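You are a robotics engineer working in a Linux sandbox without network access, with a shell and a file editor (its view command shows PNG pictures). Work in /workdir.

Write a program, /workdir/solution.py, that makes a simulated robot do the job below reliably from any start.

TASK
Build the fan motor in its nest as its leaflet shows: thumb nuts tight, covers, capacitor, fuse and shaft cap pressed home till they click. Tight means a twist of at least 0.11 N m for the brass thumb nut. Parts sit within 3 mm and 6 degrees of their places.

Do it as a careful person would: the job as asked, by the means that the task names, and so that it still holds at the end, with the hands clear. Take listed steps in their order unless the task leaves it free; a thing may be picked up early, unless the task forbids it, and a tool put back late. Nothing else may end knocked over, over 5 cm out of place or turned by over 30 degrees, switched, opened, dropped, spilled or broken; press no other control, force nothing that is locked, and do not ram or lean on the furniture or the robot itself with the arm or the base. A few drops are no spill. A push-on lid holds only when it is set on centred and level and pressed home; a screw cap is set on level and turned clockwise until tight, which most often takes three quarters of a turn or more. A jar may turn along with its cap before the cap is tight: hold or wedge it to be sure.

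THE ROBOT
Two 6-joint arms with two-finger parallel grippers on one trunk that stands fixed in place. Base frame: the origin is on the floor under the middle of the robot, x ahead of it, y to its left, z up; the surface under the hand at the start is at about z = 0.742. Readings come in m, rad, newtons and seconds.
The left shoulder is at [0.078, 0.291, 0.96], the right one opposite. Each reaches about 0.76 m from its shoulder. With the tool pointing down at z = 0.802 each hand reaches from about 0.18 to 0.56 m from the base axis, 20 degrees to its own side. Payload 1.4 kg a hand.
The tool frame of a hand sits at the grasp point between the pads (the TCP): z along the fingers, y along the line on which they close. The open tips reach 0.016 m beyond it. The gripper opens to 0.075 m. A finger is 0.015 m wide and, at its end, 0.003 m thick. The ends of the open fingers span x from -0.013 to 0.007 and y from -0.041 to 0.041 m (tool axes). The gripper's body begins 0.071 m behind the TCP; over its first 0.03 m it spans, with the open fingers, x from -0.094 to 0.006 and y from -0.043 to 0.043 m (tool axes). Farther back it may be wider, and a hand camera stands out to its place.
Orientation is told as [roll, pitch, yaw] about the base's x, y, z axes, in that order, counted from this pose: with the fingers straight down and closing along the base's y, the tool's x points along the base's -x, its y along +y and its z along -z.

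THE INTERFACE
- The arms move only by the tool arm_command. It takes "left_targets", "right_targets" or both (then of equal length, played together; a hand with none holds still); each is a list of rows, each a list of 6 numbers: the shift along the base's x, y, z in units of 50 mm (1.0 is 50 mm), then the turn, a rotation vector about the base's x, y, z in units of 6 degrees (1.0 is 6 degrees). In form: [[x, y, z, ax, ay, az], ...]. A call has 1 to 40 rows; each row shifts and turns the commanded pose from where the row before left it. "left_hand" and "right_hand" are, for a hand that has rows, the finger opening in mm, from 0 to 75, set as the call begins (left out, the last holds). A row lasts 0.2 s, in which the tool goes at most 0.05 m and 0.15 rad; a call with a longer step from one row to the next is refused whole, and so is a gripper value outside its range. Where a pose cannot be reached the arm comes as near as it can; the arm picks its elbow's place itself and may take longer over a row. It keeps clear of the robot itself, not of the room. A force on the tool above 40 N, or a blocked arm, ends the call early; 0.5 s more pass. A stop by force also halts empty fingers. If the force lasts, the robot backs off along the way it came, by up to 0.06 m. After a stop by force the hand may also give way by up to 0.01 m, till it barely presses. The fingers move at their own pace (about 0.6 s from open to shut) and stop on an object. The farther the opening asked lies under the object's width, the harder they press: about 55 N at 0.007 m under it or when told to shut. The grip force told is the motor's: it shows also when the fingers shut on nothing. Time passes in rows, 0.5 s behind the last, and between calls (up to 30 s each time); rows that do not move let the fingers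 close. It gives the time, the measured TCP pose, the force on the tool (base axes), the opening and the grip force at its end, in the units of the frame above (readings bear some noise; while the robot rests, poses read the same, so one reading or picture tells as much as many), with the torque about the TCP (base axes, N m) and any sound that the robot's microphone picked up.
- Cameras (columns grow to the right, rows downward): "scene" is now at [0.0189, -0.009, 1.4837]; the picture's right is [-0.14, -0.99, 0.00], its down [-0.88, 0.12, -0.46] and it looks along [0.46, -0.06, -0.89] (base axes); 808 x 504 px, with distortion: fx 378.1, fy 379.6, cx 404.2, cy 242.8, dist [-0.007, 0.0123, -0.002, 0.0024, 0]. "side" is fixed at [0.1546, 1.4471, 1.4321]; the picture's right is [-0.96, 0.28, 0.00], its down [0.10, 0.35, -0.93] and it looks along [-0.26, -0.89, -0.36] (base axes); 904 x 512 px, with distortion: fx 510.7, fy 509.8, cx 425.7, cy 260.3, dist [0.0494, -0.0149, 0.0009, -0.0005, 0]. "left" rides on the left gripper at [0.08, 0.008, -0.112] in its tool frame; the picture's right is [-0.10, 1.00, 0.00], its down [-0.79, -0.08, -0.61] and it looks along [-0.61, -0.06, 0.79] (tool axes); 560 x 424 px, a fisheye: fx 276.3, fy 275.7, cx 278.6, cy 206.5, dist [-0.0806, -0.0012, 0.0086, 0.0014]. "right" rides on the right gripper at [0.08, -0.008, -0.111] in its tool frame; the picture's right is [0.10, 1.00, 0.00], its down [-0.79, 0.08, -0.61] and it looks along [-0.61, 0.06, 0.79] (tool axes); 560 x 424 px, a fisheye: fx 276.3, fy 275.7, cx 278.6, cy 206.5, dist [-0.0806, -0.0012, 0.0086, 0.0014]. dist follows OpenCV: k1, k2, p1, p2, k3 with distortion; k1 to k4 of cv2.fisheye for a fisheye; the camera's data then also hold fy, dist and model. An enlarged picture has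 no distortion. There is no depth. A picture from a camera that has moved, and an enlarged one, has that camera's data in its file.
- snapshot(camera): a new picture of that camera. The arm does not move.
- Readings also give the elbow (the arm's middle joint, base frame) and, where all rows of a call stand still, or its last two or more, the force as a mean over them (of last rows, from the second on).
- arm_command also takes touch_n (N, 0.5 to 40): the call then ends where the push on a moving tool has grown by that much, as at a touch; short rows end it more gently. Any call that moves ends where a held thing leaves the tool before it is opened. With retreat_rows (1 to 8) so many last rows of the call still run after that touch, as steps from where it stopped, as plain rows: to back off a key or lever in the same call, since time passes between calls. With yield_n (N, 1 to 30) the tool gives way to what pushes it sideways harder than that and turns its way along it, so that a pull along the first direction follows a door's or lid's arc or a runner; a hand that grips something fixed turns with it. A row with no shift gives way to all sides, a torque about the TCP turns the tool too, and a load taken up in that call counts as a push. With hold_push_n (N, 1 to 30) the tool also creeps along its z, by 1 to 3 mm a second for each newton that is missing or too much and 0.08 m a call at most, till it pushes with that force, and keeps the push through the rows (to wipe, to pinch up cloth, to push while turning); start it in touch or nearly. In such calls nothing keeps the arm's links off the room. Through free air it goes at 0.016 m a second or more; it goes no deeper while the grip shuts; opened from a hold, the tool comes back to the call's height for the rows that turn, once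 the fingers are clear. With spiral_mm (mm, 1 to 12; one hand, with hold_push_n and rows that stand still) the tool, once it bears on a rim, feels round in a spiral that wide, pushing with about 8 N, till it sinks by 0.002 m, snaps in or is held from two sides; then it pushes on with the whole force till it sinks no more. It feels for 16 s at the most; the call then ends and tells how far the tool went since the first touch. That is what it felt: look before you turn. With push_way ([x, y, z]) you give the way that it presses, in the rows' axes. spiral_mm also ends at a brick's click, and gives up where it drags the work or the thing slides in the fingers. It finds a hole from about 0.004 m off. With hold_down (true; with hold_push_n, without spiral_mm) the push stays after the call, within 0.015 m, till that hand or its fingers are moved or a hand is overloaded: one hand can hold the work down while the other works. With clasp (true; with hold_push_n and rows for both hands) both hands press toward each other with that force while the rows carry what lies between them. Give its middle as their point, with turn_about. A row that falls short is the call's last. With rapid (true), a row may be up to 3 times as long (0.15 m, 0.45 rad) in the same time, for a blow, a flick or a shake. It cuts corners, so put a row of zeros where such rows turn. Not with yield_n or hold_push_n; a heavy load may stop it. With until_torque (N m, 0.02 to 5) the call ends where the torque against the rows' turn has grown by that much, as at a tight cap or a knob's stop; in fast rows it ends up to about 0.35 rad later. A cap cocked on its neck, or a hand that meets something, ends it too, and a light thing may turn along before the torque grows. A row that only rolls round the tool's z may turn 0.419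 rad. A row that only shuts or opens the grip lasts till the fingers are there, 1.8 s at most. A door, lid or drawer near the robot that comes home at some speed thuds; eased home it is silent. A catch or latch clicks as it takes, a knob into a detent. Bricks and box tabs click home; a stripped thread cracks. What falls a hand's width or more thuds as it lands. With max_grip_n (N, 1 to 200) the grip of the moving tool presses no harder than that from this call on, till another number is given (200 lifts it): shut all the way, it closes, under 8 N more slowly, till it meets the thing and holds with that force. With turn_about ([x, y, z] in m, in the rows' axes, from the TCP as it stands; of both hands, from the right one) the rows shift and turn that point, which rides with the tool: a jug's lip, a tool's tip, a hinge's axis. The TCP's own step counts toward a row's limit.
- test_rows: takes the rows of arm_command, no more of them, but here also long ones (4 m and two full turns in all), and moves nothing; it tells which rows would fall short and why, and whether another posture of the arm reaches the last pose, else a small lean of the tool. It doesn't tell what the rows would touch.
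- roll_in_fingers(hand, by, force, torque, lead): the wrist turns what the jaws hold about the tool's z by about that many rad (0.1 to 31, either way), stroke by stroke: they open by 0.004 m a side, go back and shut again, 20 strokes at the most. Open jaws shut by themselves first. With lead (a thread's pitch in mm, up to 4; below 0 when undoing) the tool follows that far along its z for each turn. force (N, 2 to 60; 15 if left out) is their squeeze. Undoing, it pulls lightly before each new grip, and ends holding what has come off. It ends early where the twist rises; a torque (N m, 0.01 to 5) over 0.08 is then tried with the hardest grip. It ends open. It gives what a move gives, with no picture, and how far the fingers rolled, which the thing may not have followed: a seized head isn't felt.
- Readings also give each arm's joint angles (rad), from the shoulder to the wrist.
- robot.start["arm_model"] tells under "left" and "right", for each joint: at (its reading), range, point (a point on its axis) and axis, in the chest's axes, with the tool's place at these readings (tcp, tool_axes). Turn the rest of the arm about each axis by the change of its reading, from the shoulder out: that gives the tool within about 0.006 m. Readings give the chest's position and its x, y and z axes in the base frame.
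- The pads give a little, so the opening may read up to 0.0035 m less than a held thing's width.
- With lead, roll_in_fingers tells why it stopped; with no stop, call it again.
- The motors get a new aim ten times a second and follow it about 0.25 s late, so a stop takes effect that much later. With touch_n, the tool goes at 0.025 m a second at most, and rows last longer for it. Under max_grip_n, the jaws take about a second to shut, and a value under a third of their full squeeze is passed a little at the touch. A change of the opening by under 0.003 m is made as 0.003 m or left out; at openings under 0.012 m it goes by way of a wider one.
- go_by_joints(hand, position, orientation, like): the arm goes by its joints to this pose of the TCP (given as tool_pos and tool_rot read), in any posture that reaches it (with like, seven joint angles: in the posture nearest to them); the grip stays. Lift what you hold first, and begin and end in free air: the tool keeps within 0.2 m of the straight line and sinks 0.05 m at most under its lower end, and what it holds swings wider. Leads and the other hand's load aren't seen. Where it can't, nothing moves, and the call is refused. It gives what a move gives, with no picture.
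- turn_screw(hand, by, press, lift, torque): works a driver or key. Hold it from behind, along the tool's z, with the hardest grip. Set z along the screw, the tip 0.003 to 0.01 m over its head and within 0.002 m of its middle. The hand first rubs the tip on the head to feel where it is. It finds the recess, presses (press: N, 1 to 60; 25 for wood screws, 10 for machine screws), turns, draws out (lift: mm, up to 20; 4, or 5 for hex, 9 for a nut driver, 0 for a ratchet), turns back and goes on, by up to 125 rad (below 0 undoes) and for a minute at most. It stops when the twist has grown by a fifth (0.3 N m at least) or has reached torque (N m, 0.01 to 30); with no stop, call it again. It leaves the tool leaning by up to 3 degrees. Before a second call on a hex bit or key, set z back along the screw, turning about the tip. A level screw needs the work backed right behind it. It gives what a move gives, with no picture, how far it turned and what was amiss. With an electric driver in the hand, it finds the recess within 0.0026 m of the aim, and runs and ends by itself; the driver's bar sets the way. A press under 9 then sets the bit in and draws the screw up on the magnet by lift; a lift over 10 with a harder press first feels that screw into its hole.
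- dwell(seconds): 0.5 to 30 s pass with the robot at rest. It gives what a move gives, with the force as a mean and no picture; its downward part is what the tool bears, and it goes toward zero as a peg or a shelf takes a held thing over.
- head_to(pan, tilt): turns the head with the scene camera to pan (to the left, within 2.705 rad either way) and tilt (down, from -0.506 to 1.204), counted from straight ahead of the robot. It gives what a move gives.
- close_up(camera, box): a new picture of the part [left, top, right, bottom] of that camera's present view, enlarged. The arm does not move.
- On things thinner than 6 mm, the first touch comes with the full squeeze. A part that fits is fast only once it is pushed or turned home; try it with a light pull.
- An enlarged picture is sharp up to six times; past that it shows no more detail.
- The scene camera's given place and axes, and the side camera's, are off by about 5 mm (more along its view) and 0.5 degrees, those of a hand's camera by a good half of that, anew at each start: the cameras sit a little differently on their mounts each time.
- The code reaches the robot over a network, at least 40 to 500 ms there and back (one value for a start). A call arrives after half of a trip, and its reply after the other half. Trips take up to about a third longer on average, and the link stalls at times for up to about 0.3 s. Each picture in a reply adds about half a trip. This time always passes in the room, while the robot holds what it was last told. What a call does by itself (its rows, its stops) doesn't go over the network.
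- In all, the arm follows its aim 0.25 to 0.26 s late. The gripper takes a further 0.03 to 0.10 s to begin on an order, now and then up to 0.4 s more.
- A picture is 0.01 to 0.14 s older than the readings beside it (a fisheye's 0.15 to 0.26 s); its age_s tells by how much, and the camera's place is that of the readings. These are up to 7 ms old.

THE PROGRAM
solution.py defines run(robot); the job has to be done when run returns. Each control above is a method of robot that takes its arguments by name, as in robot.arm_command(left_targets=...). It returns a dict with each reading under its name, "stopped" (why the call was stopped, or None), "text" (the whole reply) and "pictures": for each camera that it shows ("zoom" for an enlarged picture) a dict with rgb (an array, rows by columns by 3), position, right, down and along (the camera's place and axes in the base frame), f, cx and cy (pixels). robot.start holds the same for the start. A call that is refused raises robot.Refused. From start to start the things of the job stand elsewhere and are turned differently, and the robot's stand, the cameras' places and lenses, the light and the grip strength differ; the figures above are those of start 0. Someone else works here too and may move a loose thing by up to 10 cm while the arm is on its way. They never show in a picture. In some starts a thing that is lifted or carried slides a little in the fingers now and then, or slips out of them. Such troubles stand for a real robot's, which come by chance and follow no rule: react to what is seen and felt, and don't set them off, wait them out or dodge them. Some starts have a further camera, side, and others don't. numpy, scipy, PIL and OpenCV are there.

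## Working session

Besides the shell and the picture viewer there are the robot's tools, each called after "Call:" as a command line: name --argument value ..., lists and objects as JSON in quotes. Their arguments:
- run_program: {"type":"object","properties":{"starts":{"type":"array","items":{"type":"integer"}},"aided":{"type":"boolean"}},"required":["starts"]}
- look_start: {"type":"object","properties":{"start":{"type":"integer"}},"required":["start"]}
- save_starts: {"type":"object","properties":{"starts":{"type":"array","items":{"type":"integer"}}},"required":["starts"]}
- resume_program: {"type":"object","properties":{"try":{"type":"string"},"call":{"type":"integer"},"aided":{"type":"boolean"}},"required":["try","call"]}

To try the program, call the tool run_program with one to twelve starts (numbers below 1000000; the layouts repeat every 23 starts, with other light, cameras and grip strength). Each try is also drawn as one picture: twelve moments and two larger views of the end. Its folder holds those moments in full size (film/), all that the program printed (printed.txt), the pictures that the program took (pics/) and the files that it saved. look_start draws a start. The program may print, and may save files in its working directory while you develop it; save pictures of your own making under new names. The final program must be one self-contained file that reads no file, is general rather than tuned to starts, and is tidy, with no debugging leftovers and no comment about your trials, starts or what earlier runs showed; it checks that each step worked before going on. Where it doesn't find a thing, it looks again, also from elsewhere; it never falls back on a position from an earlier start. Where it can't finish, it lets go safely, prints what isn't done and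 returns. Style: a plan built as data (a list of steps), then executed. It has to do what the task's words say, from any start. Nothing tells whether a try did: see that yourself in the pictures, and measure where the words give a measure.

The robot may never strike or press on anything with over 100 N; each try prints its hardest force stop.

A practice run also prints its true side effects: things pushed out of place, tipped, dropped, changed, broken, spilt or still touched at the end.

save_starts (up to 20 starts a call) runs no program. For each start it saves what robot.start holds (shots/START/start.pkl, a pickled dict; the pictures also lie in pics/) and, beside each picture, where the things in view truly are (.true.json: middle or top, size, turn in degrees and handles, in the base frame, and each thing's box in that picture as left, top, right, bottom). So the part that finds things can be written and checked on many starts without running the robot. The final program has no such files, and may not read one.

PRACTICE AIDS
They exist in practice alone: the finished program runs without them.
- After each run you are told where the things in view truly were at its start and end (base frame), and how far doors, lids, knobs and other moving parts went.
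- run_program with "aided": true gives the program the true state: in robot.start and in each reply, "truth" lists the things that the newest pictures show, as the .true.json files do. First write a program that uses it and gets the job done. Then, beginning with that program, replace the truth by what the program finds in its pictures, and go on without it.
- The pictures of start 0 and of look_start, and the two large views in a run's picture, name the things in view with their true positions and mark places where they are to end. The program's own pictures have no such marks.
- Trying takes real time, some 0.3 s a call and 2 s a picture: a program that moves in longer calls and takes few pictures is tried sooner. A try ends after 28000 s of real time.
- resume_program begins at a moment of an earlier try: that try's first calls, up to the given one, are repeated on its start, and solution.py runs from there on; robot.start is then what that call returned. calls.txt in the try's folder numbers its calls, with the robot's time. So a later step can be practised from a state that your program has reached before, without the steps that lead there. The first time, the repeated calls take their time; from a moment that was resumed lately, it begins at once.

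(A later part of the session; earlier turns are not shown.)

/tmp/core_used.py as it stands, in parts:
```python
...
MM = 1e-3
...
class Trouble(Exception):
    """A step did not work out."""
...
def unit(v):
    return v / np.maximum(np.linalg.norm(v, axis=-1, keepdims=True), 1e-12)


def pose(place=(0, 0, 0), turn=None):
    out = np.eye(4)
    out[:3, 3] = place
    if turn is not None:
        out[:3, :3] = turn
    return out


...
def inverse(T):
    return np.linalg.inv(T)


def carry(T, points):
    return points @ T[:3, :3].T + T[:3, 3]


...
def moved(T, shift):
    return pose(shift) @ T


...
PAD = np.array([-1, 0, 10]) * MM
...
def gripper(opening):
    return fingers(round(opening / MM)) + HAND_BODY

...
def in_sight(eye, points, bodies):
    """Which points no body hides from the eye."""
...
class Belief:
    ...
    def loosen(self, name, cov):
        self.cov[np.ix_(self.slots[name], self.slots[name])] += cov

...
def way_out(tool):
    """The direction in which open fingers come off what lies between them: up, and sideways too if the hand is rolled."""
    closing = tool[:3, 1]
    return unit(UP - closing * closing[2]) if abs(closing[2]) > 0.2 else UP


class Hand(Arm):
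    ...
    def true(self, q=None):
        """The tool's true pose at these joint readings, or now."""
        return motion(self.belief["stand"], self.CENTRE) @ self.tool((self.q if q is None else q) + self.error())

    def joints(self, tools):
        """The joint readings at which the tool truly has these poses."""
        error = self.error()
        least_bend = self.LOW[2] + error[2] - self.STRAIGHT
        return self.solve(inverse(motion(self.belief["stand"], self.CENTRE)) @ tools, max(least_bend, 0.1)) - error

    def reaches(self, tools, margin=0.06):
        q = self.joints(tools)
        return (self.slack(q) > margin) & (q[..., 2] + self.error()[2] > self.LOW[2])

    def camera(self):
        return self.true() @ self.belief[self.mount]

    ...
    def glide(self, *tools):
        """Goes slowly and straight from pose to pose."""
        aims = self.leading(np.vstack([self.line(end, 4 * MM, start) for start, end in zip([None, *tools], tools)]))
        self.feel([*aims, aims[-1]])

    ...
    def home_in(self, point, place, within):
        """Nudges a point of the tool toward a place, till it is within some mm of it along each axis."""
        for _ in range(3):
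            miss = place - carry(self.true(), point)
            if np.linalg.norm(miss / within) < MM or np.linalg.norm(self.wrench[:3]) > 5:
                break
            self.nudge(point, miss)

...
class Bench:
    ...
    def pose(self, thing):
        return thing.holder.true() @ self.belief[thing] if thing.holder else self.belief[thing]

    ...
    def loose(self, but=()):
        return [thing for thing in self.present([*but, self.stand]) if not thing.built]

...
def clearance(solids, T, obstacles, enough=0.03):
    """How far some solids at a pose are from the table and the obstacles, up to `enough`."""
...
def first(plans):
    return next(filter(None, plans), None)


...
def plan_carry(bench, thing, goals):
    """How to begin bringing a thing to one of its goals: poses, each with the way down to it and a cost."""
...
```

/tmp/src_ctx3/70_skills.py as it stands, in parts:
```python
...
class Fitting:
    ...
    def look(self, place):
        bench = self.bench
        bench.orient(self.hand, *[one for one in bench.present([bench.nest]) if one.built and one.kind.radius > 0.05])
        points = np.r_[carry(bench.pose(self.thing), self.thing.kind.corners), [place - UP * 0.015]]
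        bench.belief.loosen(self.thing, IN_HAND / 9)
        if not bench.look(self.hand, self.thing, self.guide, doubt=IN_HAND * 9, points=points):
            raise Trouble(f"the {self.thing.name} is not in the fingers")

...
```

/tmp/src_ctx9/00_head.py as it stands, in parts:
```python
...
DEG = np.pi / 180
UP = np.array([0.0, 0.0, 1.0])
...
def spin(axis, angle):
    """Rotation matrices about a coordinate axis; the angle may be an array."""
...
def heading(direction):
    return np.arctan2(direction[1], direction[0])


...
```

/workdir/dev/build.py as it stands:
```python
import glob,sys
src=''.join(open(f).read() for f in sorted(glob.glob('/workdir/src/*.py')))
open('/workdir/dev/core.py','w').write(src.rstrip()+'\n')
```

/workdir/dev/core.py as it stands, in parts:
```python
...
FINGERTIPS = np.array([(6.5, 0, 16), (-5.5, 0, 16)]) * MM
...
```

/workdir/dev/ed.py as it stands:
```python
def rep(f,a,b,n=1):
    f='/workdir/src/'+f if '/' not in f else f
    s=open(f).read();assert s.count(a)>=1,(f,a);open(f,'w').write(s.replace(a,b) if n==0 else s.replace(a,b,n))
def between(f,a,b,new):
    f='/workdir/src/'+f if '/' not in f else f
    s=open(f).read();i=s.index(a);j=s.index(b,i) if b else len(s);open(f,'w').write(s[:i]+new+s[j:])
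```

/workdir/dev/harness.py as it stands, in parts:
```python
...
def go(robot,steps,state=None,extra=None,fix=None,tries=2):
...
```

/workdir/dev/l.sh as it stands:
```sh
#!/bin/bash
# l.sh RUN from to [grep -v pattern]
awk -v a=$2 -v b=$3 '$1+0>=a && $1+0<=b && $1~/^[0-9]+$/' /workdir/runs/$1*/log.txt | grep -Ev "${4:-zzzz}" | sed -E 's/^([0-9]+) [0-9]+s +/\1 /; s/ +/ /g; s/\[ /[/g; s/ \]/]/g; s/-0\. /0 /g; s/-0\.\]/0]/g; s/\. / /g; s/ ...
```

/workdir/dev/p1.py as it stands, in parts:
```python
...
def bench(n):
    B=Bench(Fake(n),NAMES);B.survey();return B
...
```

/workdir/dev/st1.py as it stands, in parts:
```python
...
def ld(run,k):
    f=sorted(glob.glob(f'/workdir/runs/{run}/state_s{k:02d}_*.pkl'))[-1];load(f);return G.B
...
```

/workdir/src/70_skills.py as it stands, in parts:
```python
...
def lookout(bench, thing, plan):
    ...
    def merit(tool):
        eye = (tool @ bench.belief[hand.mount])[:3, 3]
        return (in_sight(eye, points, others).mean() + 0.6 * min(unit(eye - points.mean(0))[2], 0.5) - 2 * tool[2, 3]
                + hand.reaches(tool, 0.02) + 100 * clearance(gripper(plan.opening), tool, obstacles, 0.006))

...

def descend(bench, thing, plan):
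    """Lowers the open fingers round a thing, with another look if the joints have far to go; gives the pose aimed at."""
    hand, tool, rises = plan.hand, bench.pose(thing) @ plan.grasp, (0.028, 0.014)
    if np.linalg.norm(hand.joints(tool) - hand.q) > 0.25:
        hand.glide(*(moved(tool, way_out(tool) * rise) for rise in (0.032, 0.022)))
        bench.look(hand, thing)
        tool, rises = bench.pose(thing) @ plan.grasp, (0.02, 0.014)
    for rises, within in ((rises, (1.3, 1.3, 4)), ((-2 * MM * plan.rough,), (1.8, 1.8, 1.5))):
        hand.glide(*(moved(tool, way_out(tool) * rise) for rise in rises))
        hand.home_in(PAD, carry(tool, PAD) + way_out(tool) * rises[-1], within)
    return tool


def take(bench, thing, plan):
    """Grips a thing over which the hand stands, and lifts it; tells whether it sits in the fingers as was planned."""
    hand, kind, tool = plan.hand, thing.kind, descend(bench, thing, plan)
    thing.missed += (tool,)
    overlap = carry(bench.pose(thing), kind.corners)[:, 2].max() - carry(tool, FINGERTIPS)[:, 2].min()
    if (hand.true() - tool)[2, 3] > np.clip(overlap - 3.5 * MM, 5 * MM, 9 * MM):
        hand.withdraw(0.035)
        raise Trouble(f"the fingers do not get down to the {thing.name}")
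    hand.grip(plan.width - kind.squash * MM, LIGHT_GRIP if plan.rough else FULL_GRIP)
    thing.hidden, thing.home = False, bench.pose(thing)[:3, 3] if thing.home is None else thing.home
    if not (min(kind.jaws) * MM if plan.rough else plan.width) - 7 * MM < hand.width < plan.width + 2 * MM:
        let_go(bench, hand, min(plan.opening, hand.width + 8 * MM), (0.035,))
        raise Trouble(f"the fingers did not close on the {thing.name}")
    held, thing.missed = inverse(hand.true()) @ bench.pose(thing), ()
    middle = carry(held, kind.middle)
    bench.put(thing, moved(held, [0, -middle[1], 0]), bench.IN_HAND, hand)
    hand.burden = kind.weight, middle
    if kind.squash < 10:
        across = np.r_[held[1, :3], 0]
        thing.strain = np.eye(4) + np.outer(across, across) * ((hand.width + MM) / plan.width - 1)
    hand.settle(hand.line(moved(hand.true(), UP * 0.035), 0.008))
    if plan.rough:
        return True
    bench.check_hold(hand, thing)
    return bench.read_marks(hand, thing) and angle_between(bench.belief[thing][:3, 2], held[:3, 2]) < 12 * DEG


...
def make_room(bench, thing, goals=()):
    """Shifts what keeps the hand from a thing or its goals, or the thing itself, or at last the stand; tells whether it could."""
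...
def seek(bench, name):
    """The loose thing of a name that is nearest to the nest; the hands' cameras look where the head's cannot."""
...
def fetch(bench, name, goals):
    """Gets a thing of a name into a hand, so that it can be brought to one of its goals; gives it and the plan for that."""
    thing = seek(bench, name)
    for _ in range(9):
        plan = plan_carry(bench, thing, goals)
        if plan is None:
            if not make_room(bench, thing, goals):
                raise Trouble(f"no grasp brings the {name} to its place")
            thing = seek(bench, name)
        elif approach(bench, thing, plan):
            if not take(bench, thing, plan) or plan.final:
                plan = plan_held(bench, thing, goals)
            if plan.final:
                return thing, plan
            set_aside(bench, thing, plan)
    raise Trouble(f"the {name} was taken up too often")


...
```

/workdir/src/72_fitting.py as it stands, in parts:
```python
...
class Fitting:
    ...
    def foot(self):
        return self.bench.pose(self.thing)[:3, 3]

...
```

View /workdir/pics/a.png

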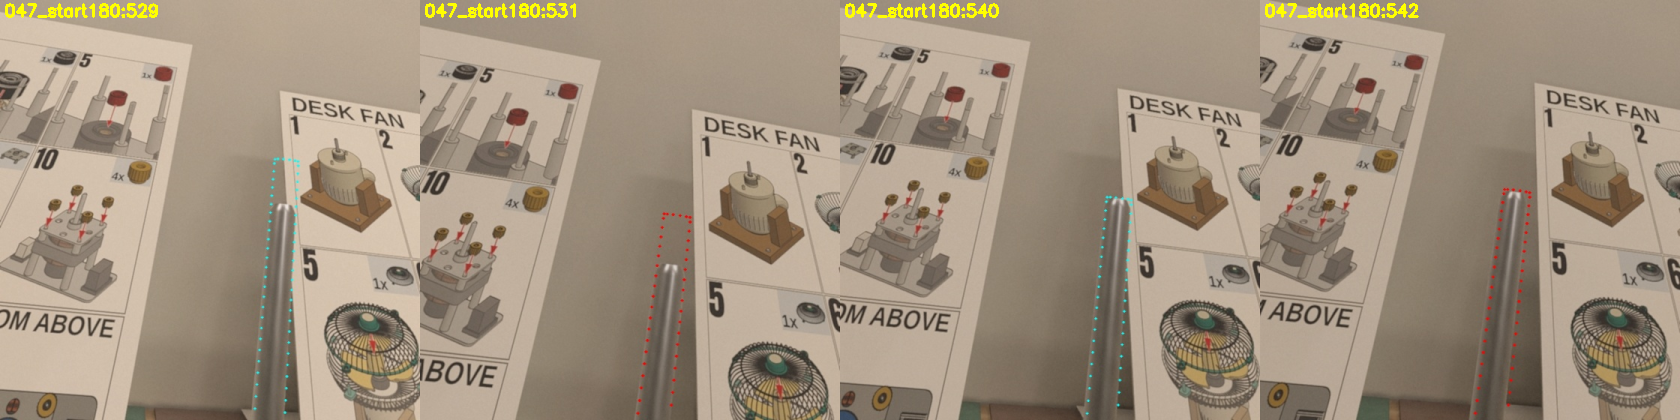

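```bash
cd /workdir; cat src/65_travel.py; cd dev; python - <<'E'
from ed import *
rep('70_skills.py','''        eye = (tool @ bench.belief[hand.mount])[:3, 3]
        return (in_sight(eye, points, others).mean() + 0.6''','''        camera = tool @ bench.belief[hand.mount]
        eye, local = camera[:3, 3], carry(inverse(camera), points)
        return ((in_sight(eye, points, others) & (local[:, 1] > -0.9 * local[:, 2])).mean() + 0.6''')
rep('70_skills.py','''min(unit(eye - points.mean(0))[2], 0.5) - 2 * tool[2, 3]
                + hand''','''min(unit(eye - points.mean(0))[2], 0.5)
                - 2 * tool[2, 3] + hand''')
between('70_skills.py','def descend(','def take(','''def descend(bench, thing, plan):
    """Lowers the open fingers round a thing, with more looks if the joints have far to go; gives the pose aimed at."""
    hand, tool, rises = plan.hand, bench.pose(thing) @ plan.grasp, (0.028, 0.014)
    if far := np.linalg.norm(hand.joints(tool) - hand.q) > 0.25:
        hand.glide(*(moved(tool, way_out(tool) * rise) for rise in (0.032, 0.022)))
        bench.look(hand, thing)
        tool, rises = bench.pose(thing) @ plan.grasp, (0.02, 0.014)
    for rises, within in ((rises, (1.3, 1.3, 4)), ((-2 * MM * plan.rough,), (1.8, 1.8, 1.5))):
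        if far and len(rises) == 1 and hand.q[2] < -0.8:
            bench.belief.loosen(hand.wander, np.diag(hand.WANDER ** 2))
            bench.look(hand, thing)
            tool = bench.pose(thing) @ plan.grasp
        hand.glide(*(moved(tool, way_out(tool) * rise) for rise in rises))
        hand.home_in(PAD, carry(tool, PAD) + way_out(tool) * rises[-1], within)
    return tool


''')
rep('70_skills.py','''    thing.missed += (tool,)
''','''    thing.missed += (tool,)
    bench.belief.loosen(thing, bench.ON_TABLE * 4)
''')
rep('70_skills.py','''        if plan is None:
            if not make_room(bench, thing, goals):
                raise Trouble(f"no grasp brings the {name} to its place")
            thing = seek(bench, name)
''','''        if plan is None:
            twin = first(one for one in bench.loose([thing]) if one.name == name and plan_carry(bench, one, goals))
            if not (twin or make_room(bench, thing, goals)):
                raise Trouble(f"no grasp brings the {name} to its place")
            thing = twin or seek(bench, name)
''')
E
cd ..; python dev/build.py; cat > solution.py <<'E'
import sys;sys.path.insert(0,'/workdir/dev')
from harness import *
def run(robot):
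    go(robot,[17],('047_start180',524),tries=2)
E
```

```text
# ---------------------------------------------------------------- getting about

def route(bench, hand, goal, opening):
    """Joint places from here to the goal's that keep the hand and its load off everything."""
    solids = gripper(max(opening or 0, hand.width))
    solids += [Hull(carry(bench.belief[thing], thing.kind.corners) / MM) for thing in bench.things if thing.holder is hand]
    obstacles = bench.obstacles()
    ends = [hand.true(), hand.true(goal)]
    room = 0.025 if hand.calibrated else 0.05
    gaps = [clearance(solids, T, obstacles, room) for T in ends]

    def by_way_of(height, back):
        vias = [moved(T, UP * max(height - T[2, 3], 0) + back * unit((hand.base - T[:3, 3]) * [1, 1, 0])) for T in ends]
        knots = [hand.q, *np.clip(hand.joints(np.array(vias)), hand.LOW + 0.05, hand.HIGH - 0.05), goal]
        return np.vstack([np.linspace(a, b, int(np.abs(b - a).max() / 0.01) + 2)[1:] for a, b in zip(knots, knots[1:])])

    def paced(path):
        """The path in steps that are short near its ends, and how far each lies from the ends."""
        tools = hand.true(np.r_[[hand.q], path])
        turns = np.linalg.norm(vector_of(tools[1:, :3, :3] @ tools[:-1, :3, :3].transpose(0, 2, 1)), axis=1)
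        way = np.cumsum(np.maximum(np.linalg.norm(np.diff(tools[:, :3, 3], axis=0), axis=1), 0.3 * turns))
        pace = np.clip(0.008 + 0.4 * np.minimum(way, way[-1] - way), 0, 0.037)
        rows = np.cumsum(np.diff(way, prepend=0) / pace)
        picks = np.searchsorted(rows, np.linspace(0, rows[-1], int(rows[-1]) + 2)[1:]).clip(0, len(path) - 1)
        return path[picks], np.c_[way, way[-1] - way][picks]

    lowest = min(T[2, 3] for T in ends)
    paths = [paced(by_way_of(lowest + rise, back)) for rise in np.arange(0, 0.25, 0.03) for back in (0, 0.04, 0.1)]
    best = np.inf, None
    for path, away in sorted(paths, key=lambda one: len(one[0])):
        harm = 0
        for T, need in zip(hand.true(path), np.minimum((gaps + 0.25 * away).min(1) - 2 * MM, room)):
            harm += max(0, need - clearance(solids, T, obstacles, room)) ** 2
            if harm > best[0]:
                break
        if harm < best[0]:
            best = harm, path
        if harm == 0:
            break
    return best[1]


def free_to_open(bench, hand, tool, opening):
    """Whether the fingers, at a pose, would touch nothing on their way to an opening."""
    swept = [finger for width in np.linspace(hand.width, opening, 5) for finger in gripper(width)[:2]]
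    return abs(opening - hand.width) < 2 * MM or clearance(swept, tool, bench.obstacles(), 0.01) > 6 * MM


def travel(bench, hand, tool, opening=None):
    """Takes the hand through free air to a pose, with the other hand out of the way."""
    if not hand.reaches(tool, -0.03):
        raise Trouble("a place is out of reach")
    for other in bench.hands:
        if other is not hand:
            park(bench, other)
    hand.anchor()
    if opening is not None and not free_to_open(bench, hand, hand.true(), opening):
        path = route(bench, hand, hand.joints(tool), None)
        hand.move(path[:next((k + 2 for k, T in enumerate(hand.true(path)) if free_to_open(bench, hand, T, opening)), None)])
    hand.settle(route(bench, hand, hand.joints(tool), opening), opening)


def park(bench, hand):
    if np.abs(hand.q - hand.rest).max() > 0.1:
        hand.move(route(bench, hand, hand.rest, None))


def vantage(bench, hand, point, distance, swivel, pitch):
    """A free tool pose from which the hand's camera looks at a point, as near as can be to the one described."""
    radial, mount = heading(point - hand.base), hand.belief[hand.mount]
    tries = np.array(list(itertools.product(np.arange(0, 0.2, 0.03), np.arange(-1.2, 1.3, 0.2), np.arange(-0.7, 1.5, 0.1))))
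    tries = tries[np.argsort(np.abs(tries - [0, swivel, pitch]) @ [8, 1, 1])]
    turns = spin(2, radial + tries[:, 1]) @ spin(1, -tries[:, 2]) @ DOWN
    tools = np.tile(np.eye(4), (len(tries), 1, 1))
    tools[:, :3, :3] = turns
    tools[:, :3, 3] = point - turns @ mount[:3, 3] - turns @ mount[:3, 2] * (distance + tries[:, :1])
    obstacles, room = bench.obstacles(), 0.025 if hand.calibrated else 0.055
    for tool in tools[hand.reaches(tools, 0.1)]:
        if clearance(gripper(0.05), tool, obstacles, room) >= room:
            return tool
    raise Trouble("the hand finds no place to look from")


def calibrate(bench, hand):
    """Learns the arm's errors from a few views of the nest."""
    hand.settle([hand.rest], 75 * MM)
    bench.aim_camera(hand)
    for view in ((0.32, 0, 0), (0.27, -0.9, 0.4), (0.27, 0.9, 0.2)):
        travel(bench, hand, vantage(bench, hand, bench.pose(bench.nest)[:3, 3], *view), 50 * MM)
        bench.orient(hand)
        hand.calibrated = True
```

Call:
resume_program --try "047_start180" --call 524

```text
start 180: the program ran to its end; ended at 1172 s after 41 calls; force stops 1, the hardest at 78 N; side effects: none; picture: runs/054_start180/film.png
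truly, at the start (base frame, m): stator middle [0.453, 0.304, 0.763], turned 54.0 degrees; rotor middle [0.778, 0.018, 0.809], turned 125.0 degrees; front motor shield middle [0.648, 0.024, 0.756], turned -55.0 degrees; bronze bush middle [0.431, 0.214, 0.752], turned -35.0 degrees; felt ring middle [0.281, 0.205, 0.75], turned 135.0 degrees; red spacer middle [0.682, 0.176, 0.748], turned -28.0 degrees; bronze bush middle [0.431, 0.047, 0.752], turned -85.0 degrees; felt ring middle [0.369, 0.245, 0.75], turned -98.0 degrees; red spacer middle [0.403, 0.003, 0.748], turned 124.0 degrees; brass thumb nut middle [0.638, 0.206, 0.749], turned -12.0 degrees; brass thumb nut middle [0.664, -0.142, 0.749], turned -113.0 degrees; brass thumb nut middle [0.612, -0.136, 0.749], turned 41.0 degrees; brass thumb nut middle [0.435, -0.018, 0.749], turned -52.0 degrees; black bearing cover middle [0.303, 0.134, 0.754], turned -169.0 degrees; blue bearing cover middle [0.459, 0.107, 0.754], turned -2.0 degrees; black capacitor middle [0.545, -0.008, 0.751], turned 151.0 degrees
truly, at the end (base frame, m): stator middle [0.546, 0.145, 0.801], turned 45.0 degrees; rotor middle [0.546, 0.145, 0.824], turned 165.0 degrees; front motor shield middle [0.648, 0.024, 0.756], turned -55.0 degrees; bronze bush middle [0.546, 0.145, 0.765], turned -18.0 degrees; felt ring middle [0.281, 0.205, 0.75], turned 135.0 degrees; bronze bush middle [0.431, 0.047, 0.752], turned -85.0 degrees; felt ring middle [0.547, 0.145, 0.763], turned 22.0 degrees; red spacer middle [0.403, 0.003, 0.748], turned 124.0 degrees; brass thumb nut middle [0.638, 0.206, 0.749], turned -12.0 degrees; brass thumb nut middle [0.664, -0.142, 0.749], turned -113.0 degrees; brass thumb nut middle [0.612, -0.136, 0.749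], turned 41.0 degrees; brass thumb nut middle [0.435, -0.018, 0.749], turned -52.0 degrees; black bearing cover middle [0.546, 0.146, 0.768], turned -78.0 degrees; blue bearing cover middle [0.459, 0.107, 0.754], turned -2.0 degrees; black capacitor middle [0.574, 0.118, 0.766], turned -45.0 degrees; white thermal fuse middle [0.5, 0.192, 0.767], turned 136.0 degrees
done 565 calls
```

```bash
cd /workdir; bash dev/l.sh 054_start180 524 700 'xxxx' | cut -c1-170 | head -70
```

```text
524 ==== STEP 17 set the rotor in
524 PLAN rotor right pitch 88>88 final True cost 16.4 open 22 goal at [0 0 14.3] tilt [0 0] yaw 0.0
525 l travel.park 25 tcp [97.9 533.4 999] F [0.6 0.7 0.3] w75.0 g0 
528 r travel.settle 50 tcp [728.7 4.3 861.7] F [1.2 0.2 0] w22.0 g0 
529 see rotor ok sup 0.78 n90 d [2.3 -7.2 -2.1] [-0.4 -0.1 -0.3] at [254.3 70 0] tilt [-0.2 0] yaw 44.3
530 r approach.settle 16 tcp [730.1 1.4 866.9] F [2.2 0.8 -0.2] w22.0 g0 
531 see rotor ok sup 0.76 n90 d [0 0.4 0.3] [0 0 0] at [254.2 70 0] tilt [-0.2 0] yaw 44.3
532 r approach.settle 16 tcp [730.2 1.1 863.8] F [-0.9 -0.3 -0.1] w22.0 g0 
533 see rotor ok sup 0.72 n92 d [0.4 -0.7 -0.3] [0 0 -0.1] at [254.4 70.1 0] tilt [-0.2 0] yaw 44.3
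534 r descend.glide 17 tcp [764.9 19.9 888] F [-3.1 -1.5 0.8] w22.0 g0 
535 see rotor ok sup 0.71 n194 d [5.4 -0.1 2.6] [-0.2 -0.5 -0.5] at [256 71.6 0] tilt [-0.3 0.2] yaw 44.0
536 r descend.glide 5 tcp [767.1 21.4 887] F [-2.6 -1 1] w22.0 g0 
537 r home_in.nudge 2 tcp [765.4 21.4 872.6] F [-0.5 -0.4 1.5] w22.0 g0 
538 see rotor ok sup 0.75 n103 d [2.8 0.2 2.3] [0.1 -0.5 -0.1] at [256.5 72.1 0] tilt [-0.3 0.1] yaw 43.9
539 r descend.glide 4 tcp [765 20.3 868.5] F [-4.8 -2 1.5] w22.0 g0 
540 r take.grip 2 tcp [764.8 20.8 868.4] F [-3.3 -0.5 1] w7.0 g55 
541 r take.settle 20 at [255.9 69 28.3] tilt [0.2 0.7] yaw 43.9 F [-2.8 -1.3 -4] w7.0 g55 
542 see rotor ok sup 0.74 n87 d [2.6 0.8 0.3] [-1.1 0.5 0.3] at [257.5 70.2 28.6] tilt [-0.1 1.8] yaw 44.2
542 PLAN rotor right pitch 88>90 final True cost 5.0 open 14 goal at [0 0 14.3] tilt [0 0] yaw 75.0
544 r travel.settle 31 at [2.8 1.2 96.4] tilt [-0.4 -0.5] yaw 74.8 F [-0.8 0.1 -2.4] w7.0 g56 
545 see nest ok sup 0.66 n77 d [5.1 0.7 1.8] [0 -0.6 -0.2] 
546 see rotor ok sup 0.84 n88 d [-0.4 -0.6 -0.5] [-0.2 0 0] at [0.2 -3.2 94.1] tilt [-0.2 0.2] yaw 75.0
546 see spacer NO sup 0.00 n0 d [0 0 0] [0 0 0] at [0.3 -0.2 35.5] tilt [-0.1 0] yaw 90.0
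547 r line_up.settle 16 at [0.9 0.5 87.5] tilt [-0.1 0.1] yaw 74.9 F [0.3 0.1 -2.3] w7.0 g55 
548 see nest ok sup 0.63 n84 d [0.2 0.4 0] [0.1 0.1 0.1] 
549 see rotor ok sup 0.78 n88 d [-0.1 -0.1 -0.1] [0 0 0] at [1.1 0 87.4] tilt [-0.1 0.1] yaw 74.9
549 see spacer NO sup 0.00 n0 d [0 0 0] [0 0 0] at [0.3 -0.2 35.5] tilt [-0.1 0] yaw 90.0
550 r enter.glide 10 at [0.8 0.5 57.7] tilt [0.1 -0.5] yaw 74.9 F [0.1 0.2 -2.9] w7.0 g55 
551 r home_in.nudge 2 at [0.8 0.8 55.7] tilt [0.1 -0.5] yaw 74.9 F [0.2 -0.2 -2.8] w7.0 g55 
552 r home_in.nudge 2 at [-0.1 -1.3 52] tilt [0.2 0.2] yaw 75.0 F [0.6 -0.2 -2.2] w7.0 g55 
553 r home_in.nudge 2 at [-0.2 0.3 55.8] tilt [0.3 -0.4] yaw 75.3 F [0.5 0.4 -4] w7.0 g55 
554 r enter.glide 5 at [-0.3 1.5 48.8] tilt [-0.1 -0.5] yaw 75.0 F [-1 -0.7 -2.4] w7.0 g54 
555 r enter.rub 15 at [1 -1.1 44.2] tilt [-0.2 0] yaw 75.0 F [0.2 -0.3 -3.3] w7.0 g55 
556 see nest ok sup 0.58 n190 d [0.5 0.7 -0.5] [-0.2 -0.1 -0.3] 
557 see rotor ok sup 0.83 n75 d [0 -0.1 -0.2] [0 0 0] at [1.1 -2 44.5] tilt [-0.1 0] yaw 75.1
557 see spacer NO sup 0.00 n0 d [0 0 0] [0 0 0] at [0.3 -0.2 35.5] tilt [-0.1 0] yaw 90.0
558 r lower.rub 26 at [-1.2 -1.6 13.1] tilt [0.1 0.5] yaw 74.9 F [0.5 -0.7 -1.1] w7.0 g55 
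559 r release.let_go 2 tcp [533.1 140.9 881.6] F [0 -0.5 -1.6] w7.0 g55 
560 r let_go.grip 2 tcp [533.1 140.9 881.7] F [-0.3 0.6 0.1] w22.0 g0 
561 r withdraw.glide 8 tcp [532.7 140.9 909] F [1.4 0.9 -0.8] w22.0 g0 
562 r inspect.settle 16 tcp [532 142.1 914.1] F [-0.4 -0.2 -0.8] w22.0 g0 
563 see nest ok sup 0.78 n162 d [-0.9 1 -1.6] [-0.3 0 -0.2] 
564 see rotor ok sup 0.77 n91 d [-0.1 0.6 1.1] [-0.4 0.3 0] at [-0.4 -0.1 15.4] tilt [-0.1 0.5] yaw 75.0
565 r clear_hands.park 35 tcp [112.6 -506.9 1006.1] F [0.7 -0.3 0.2] w22.0 g0 
```

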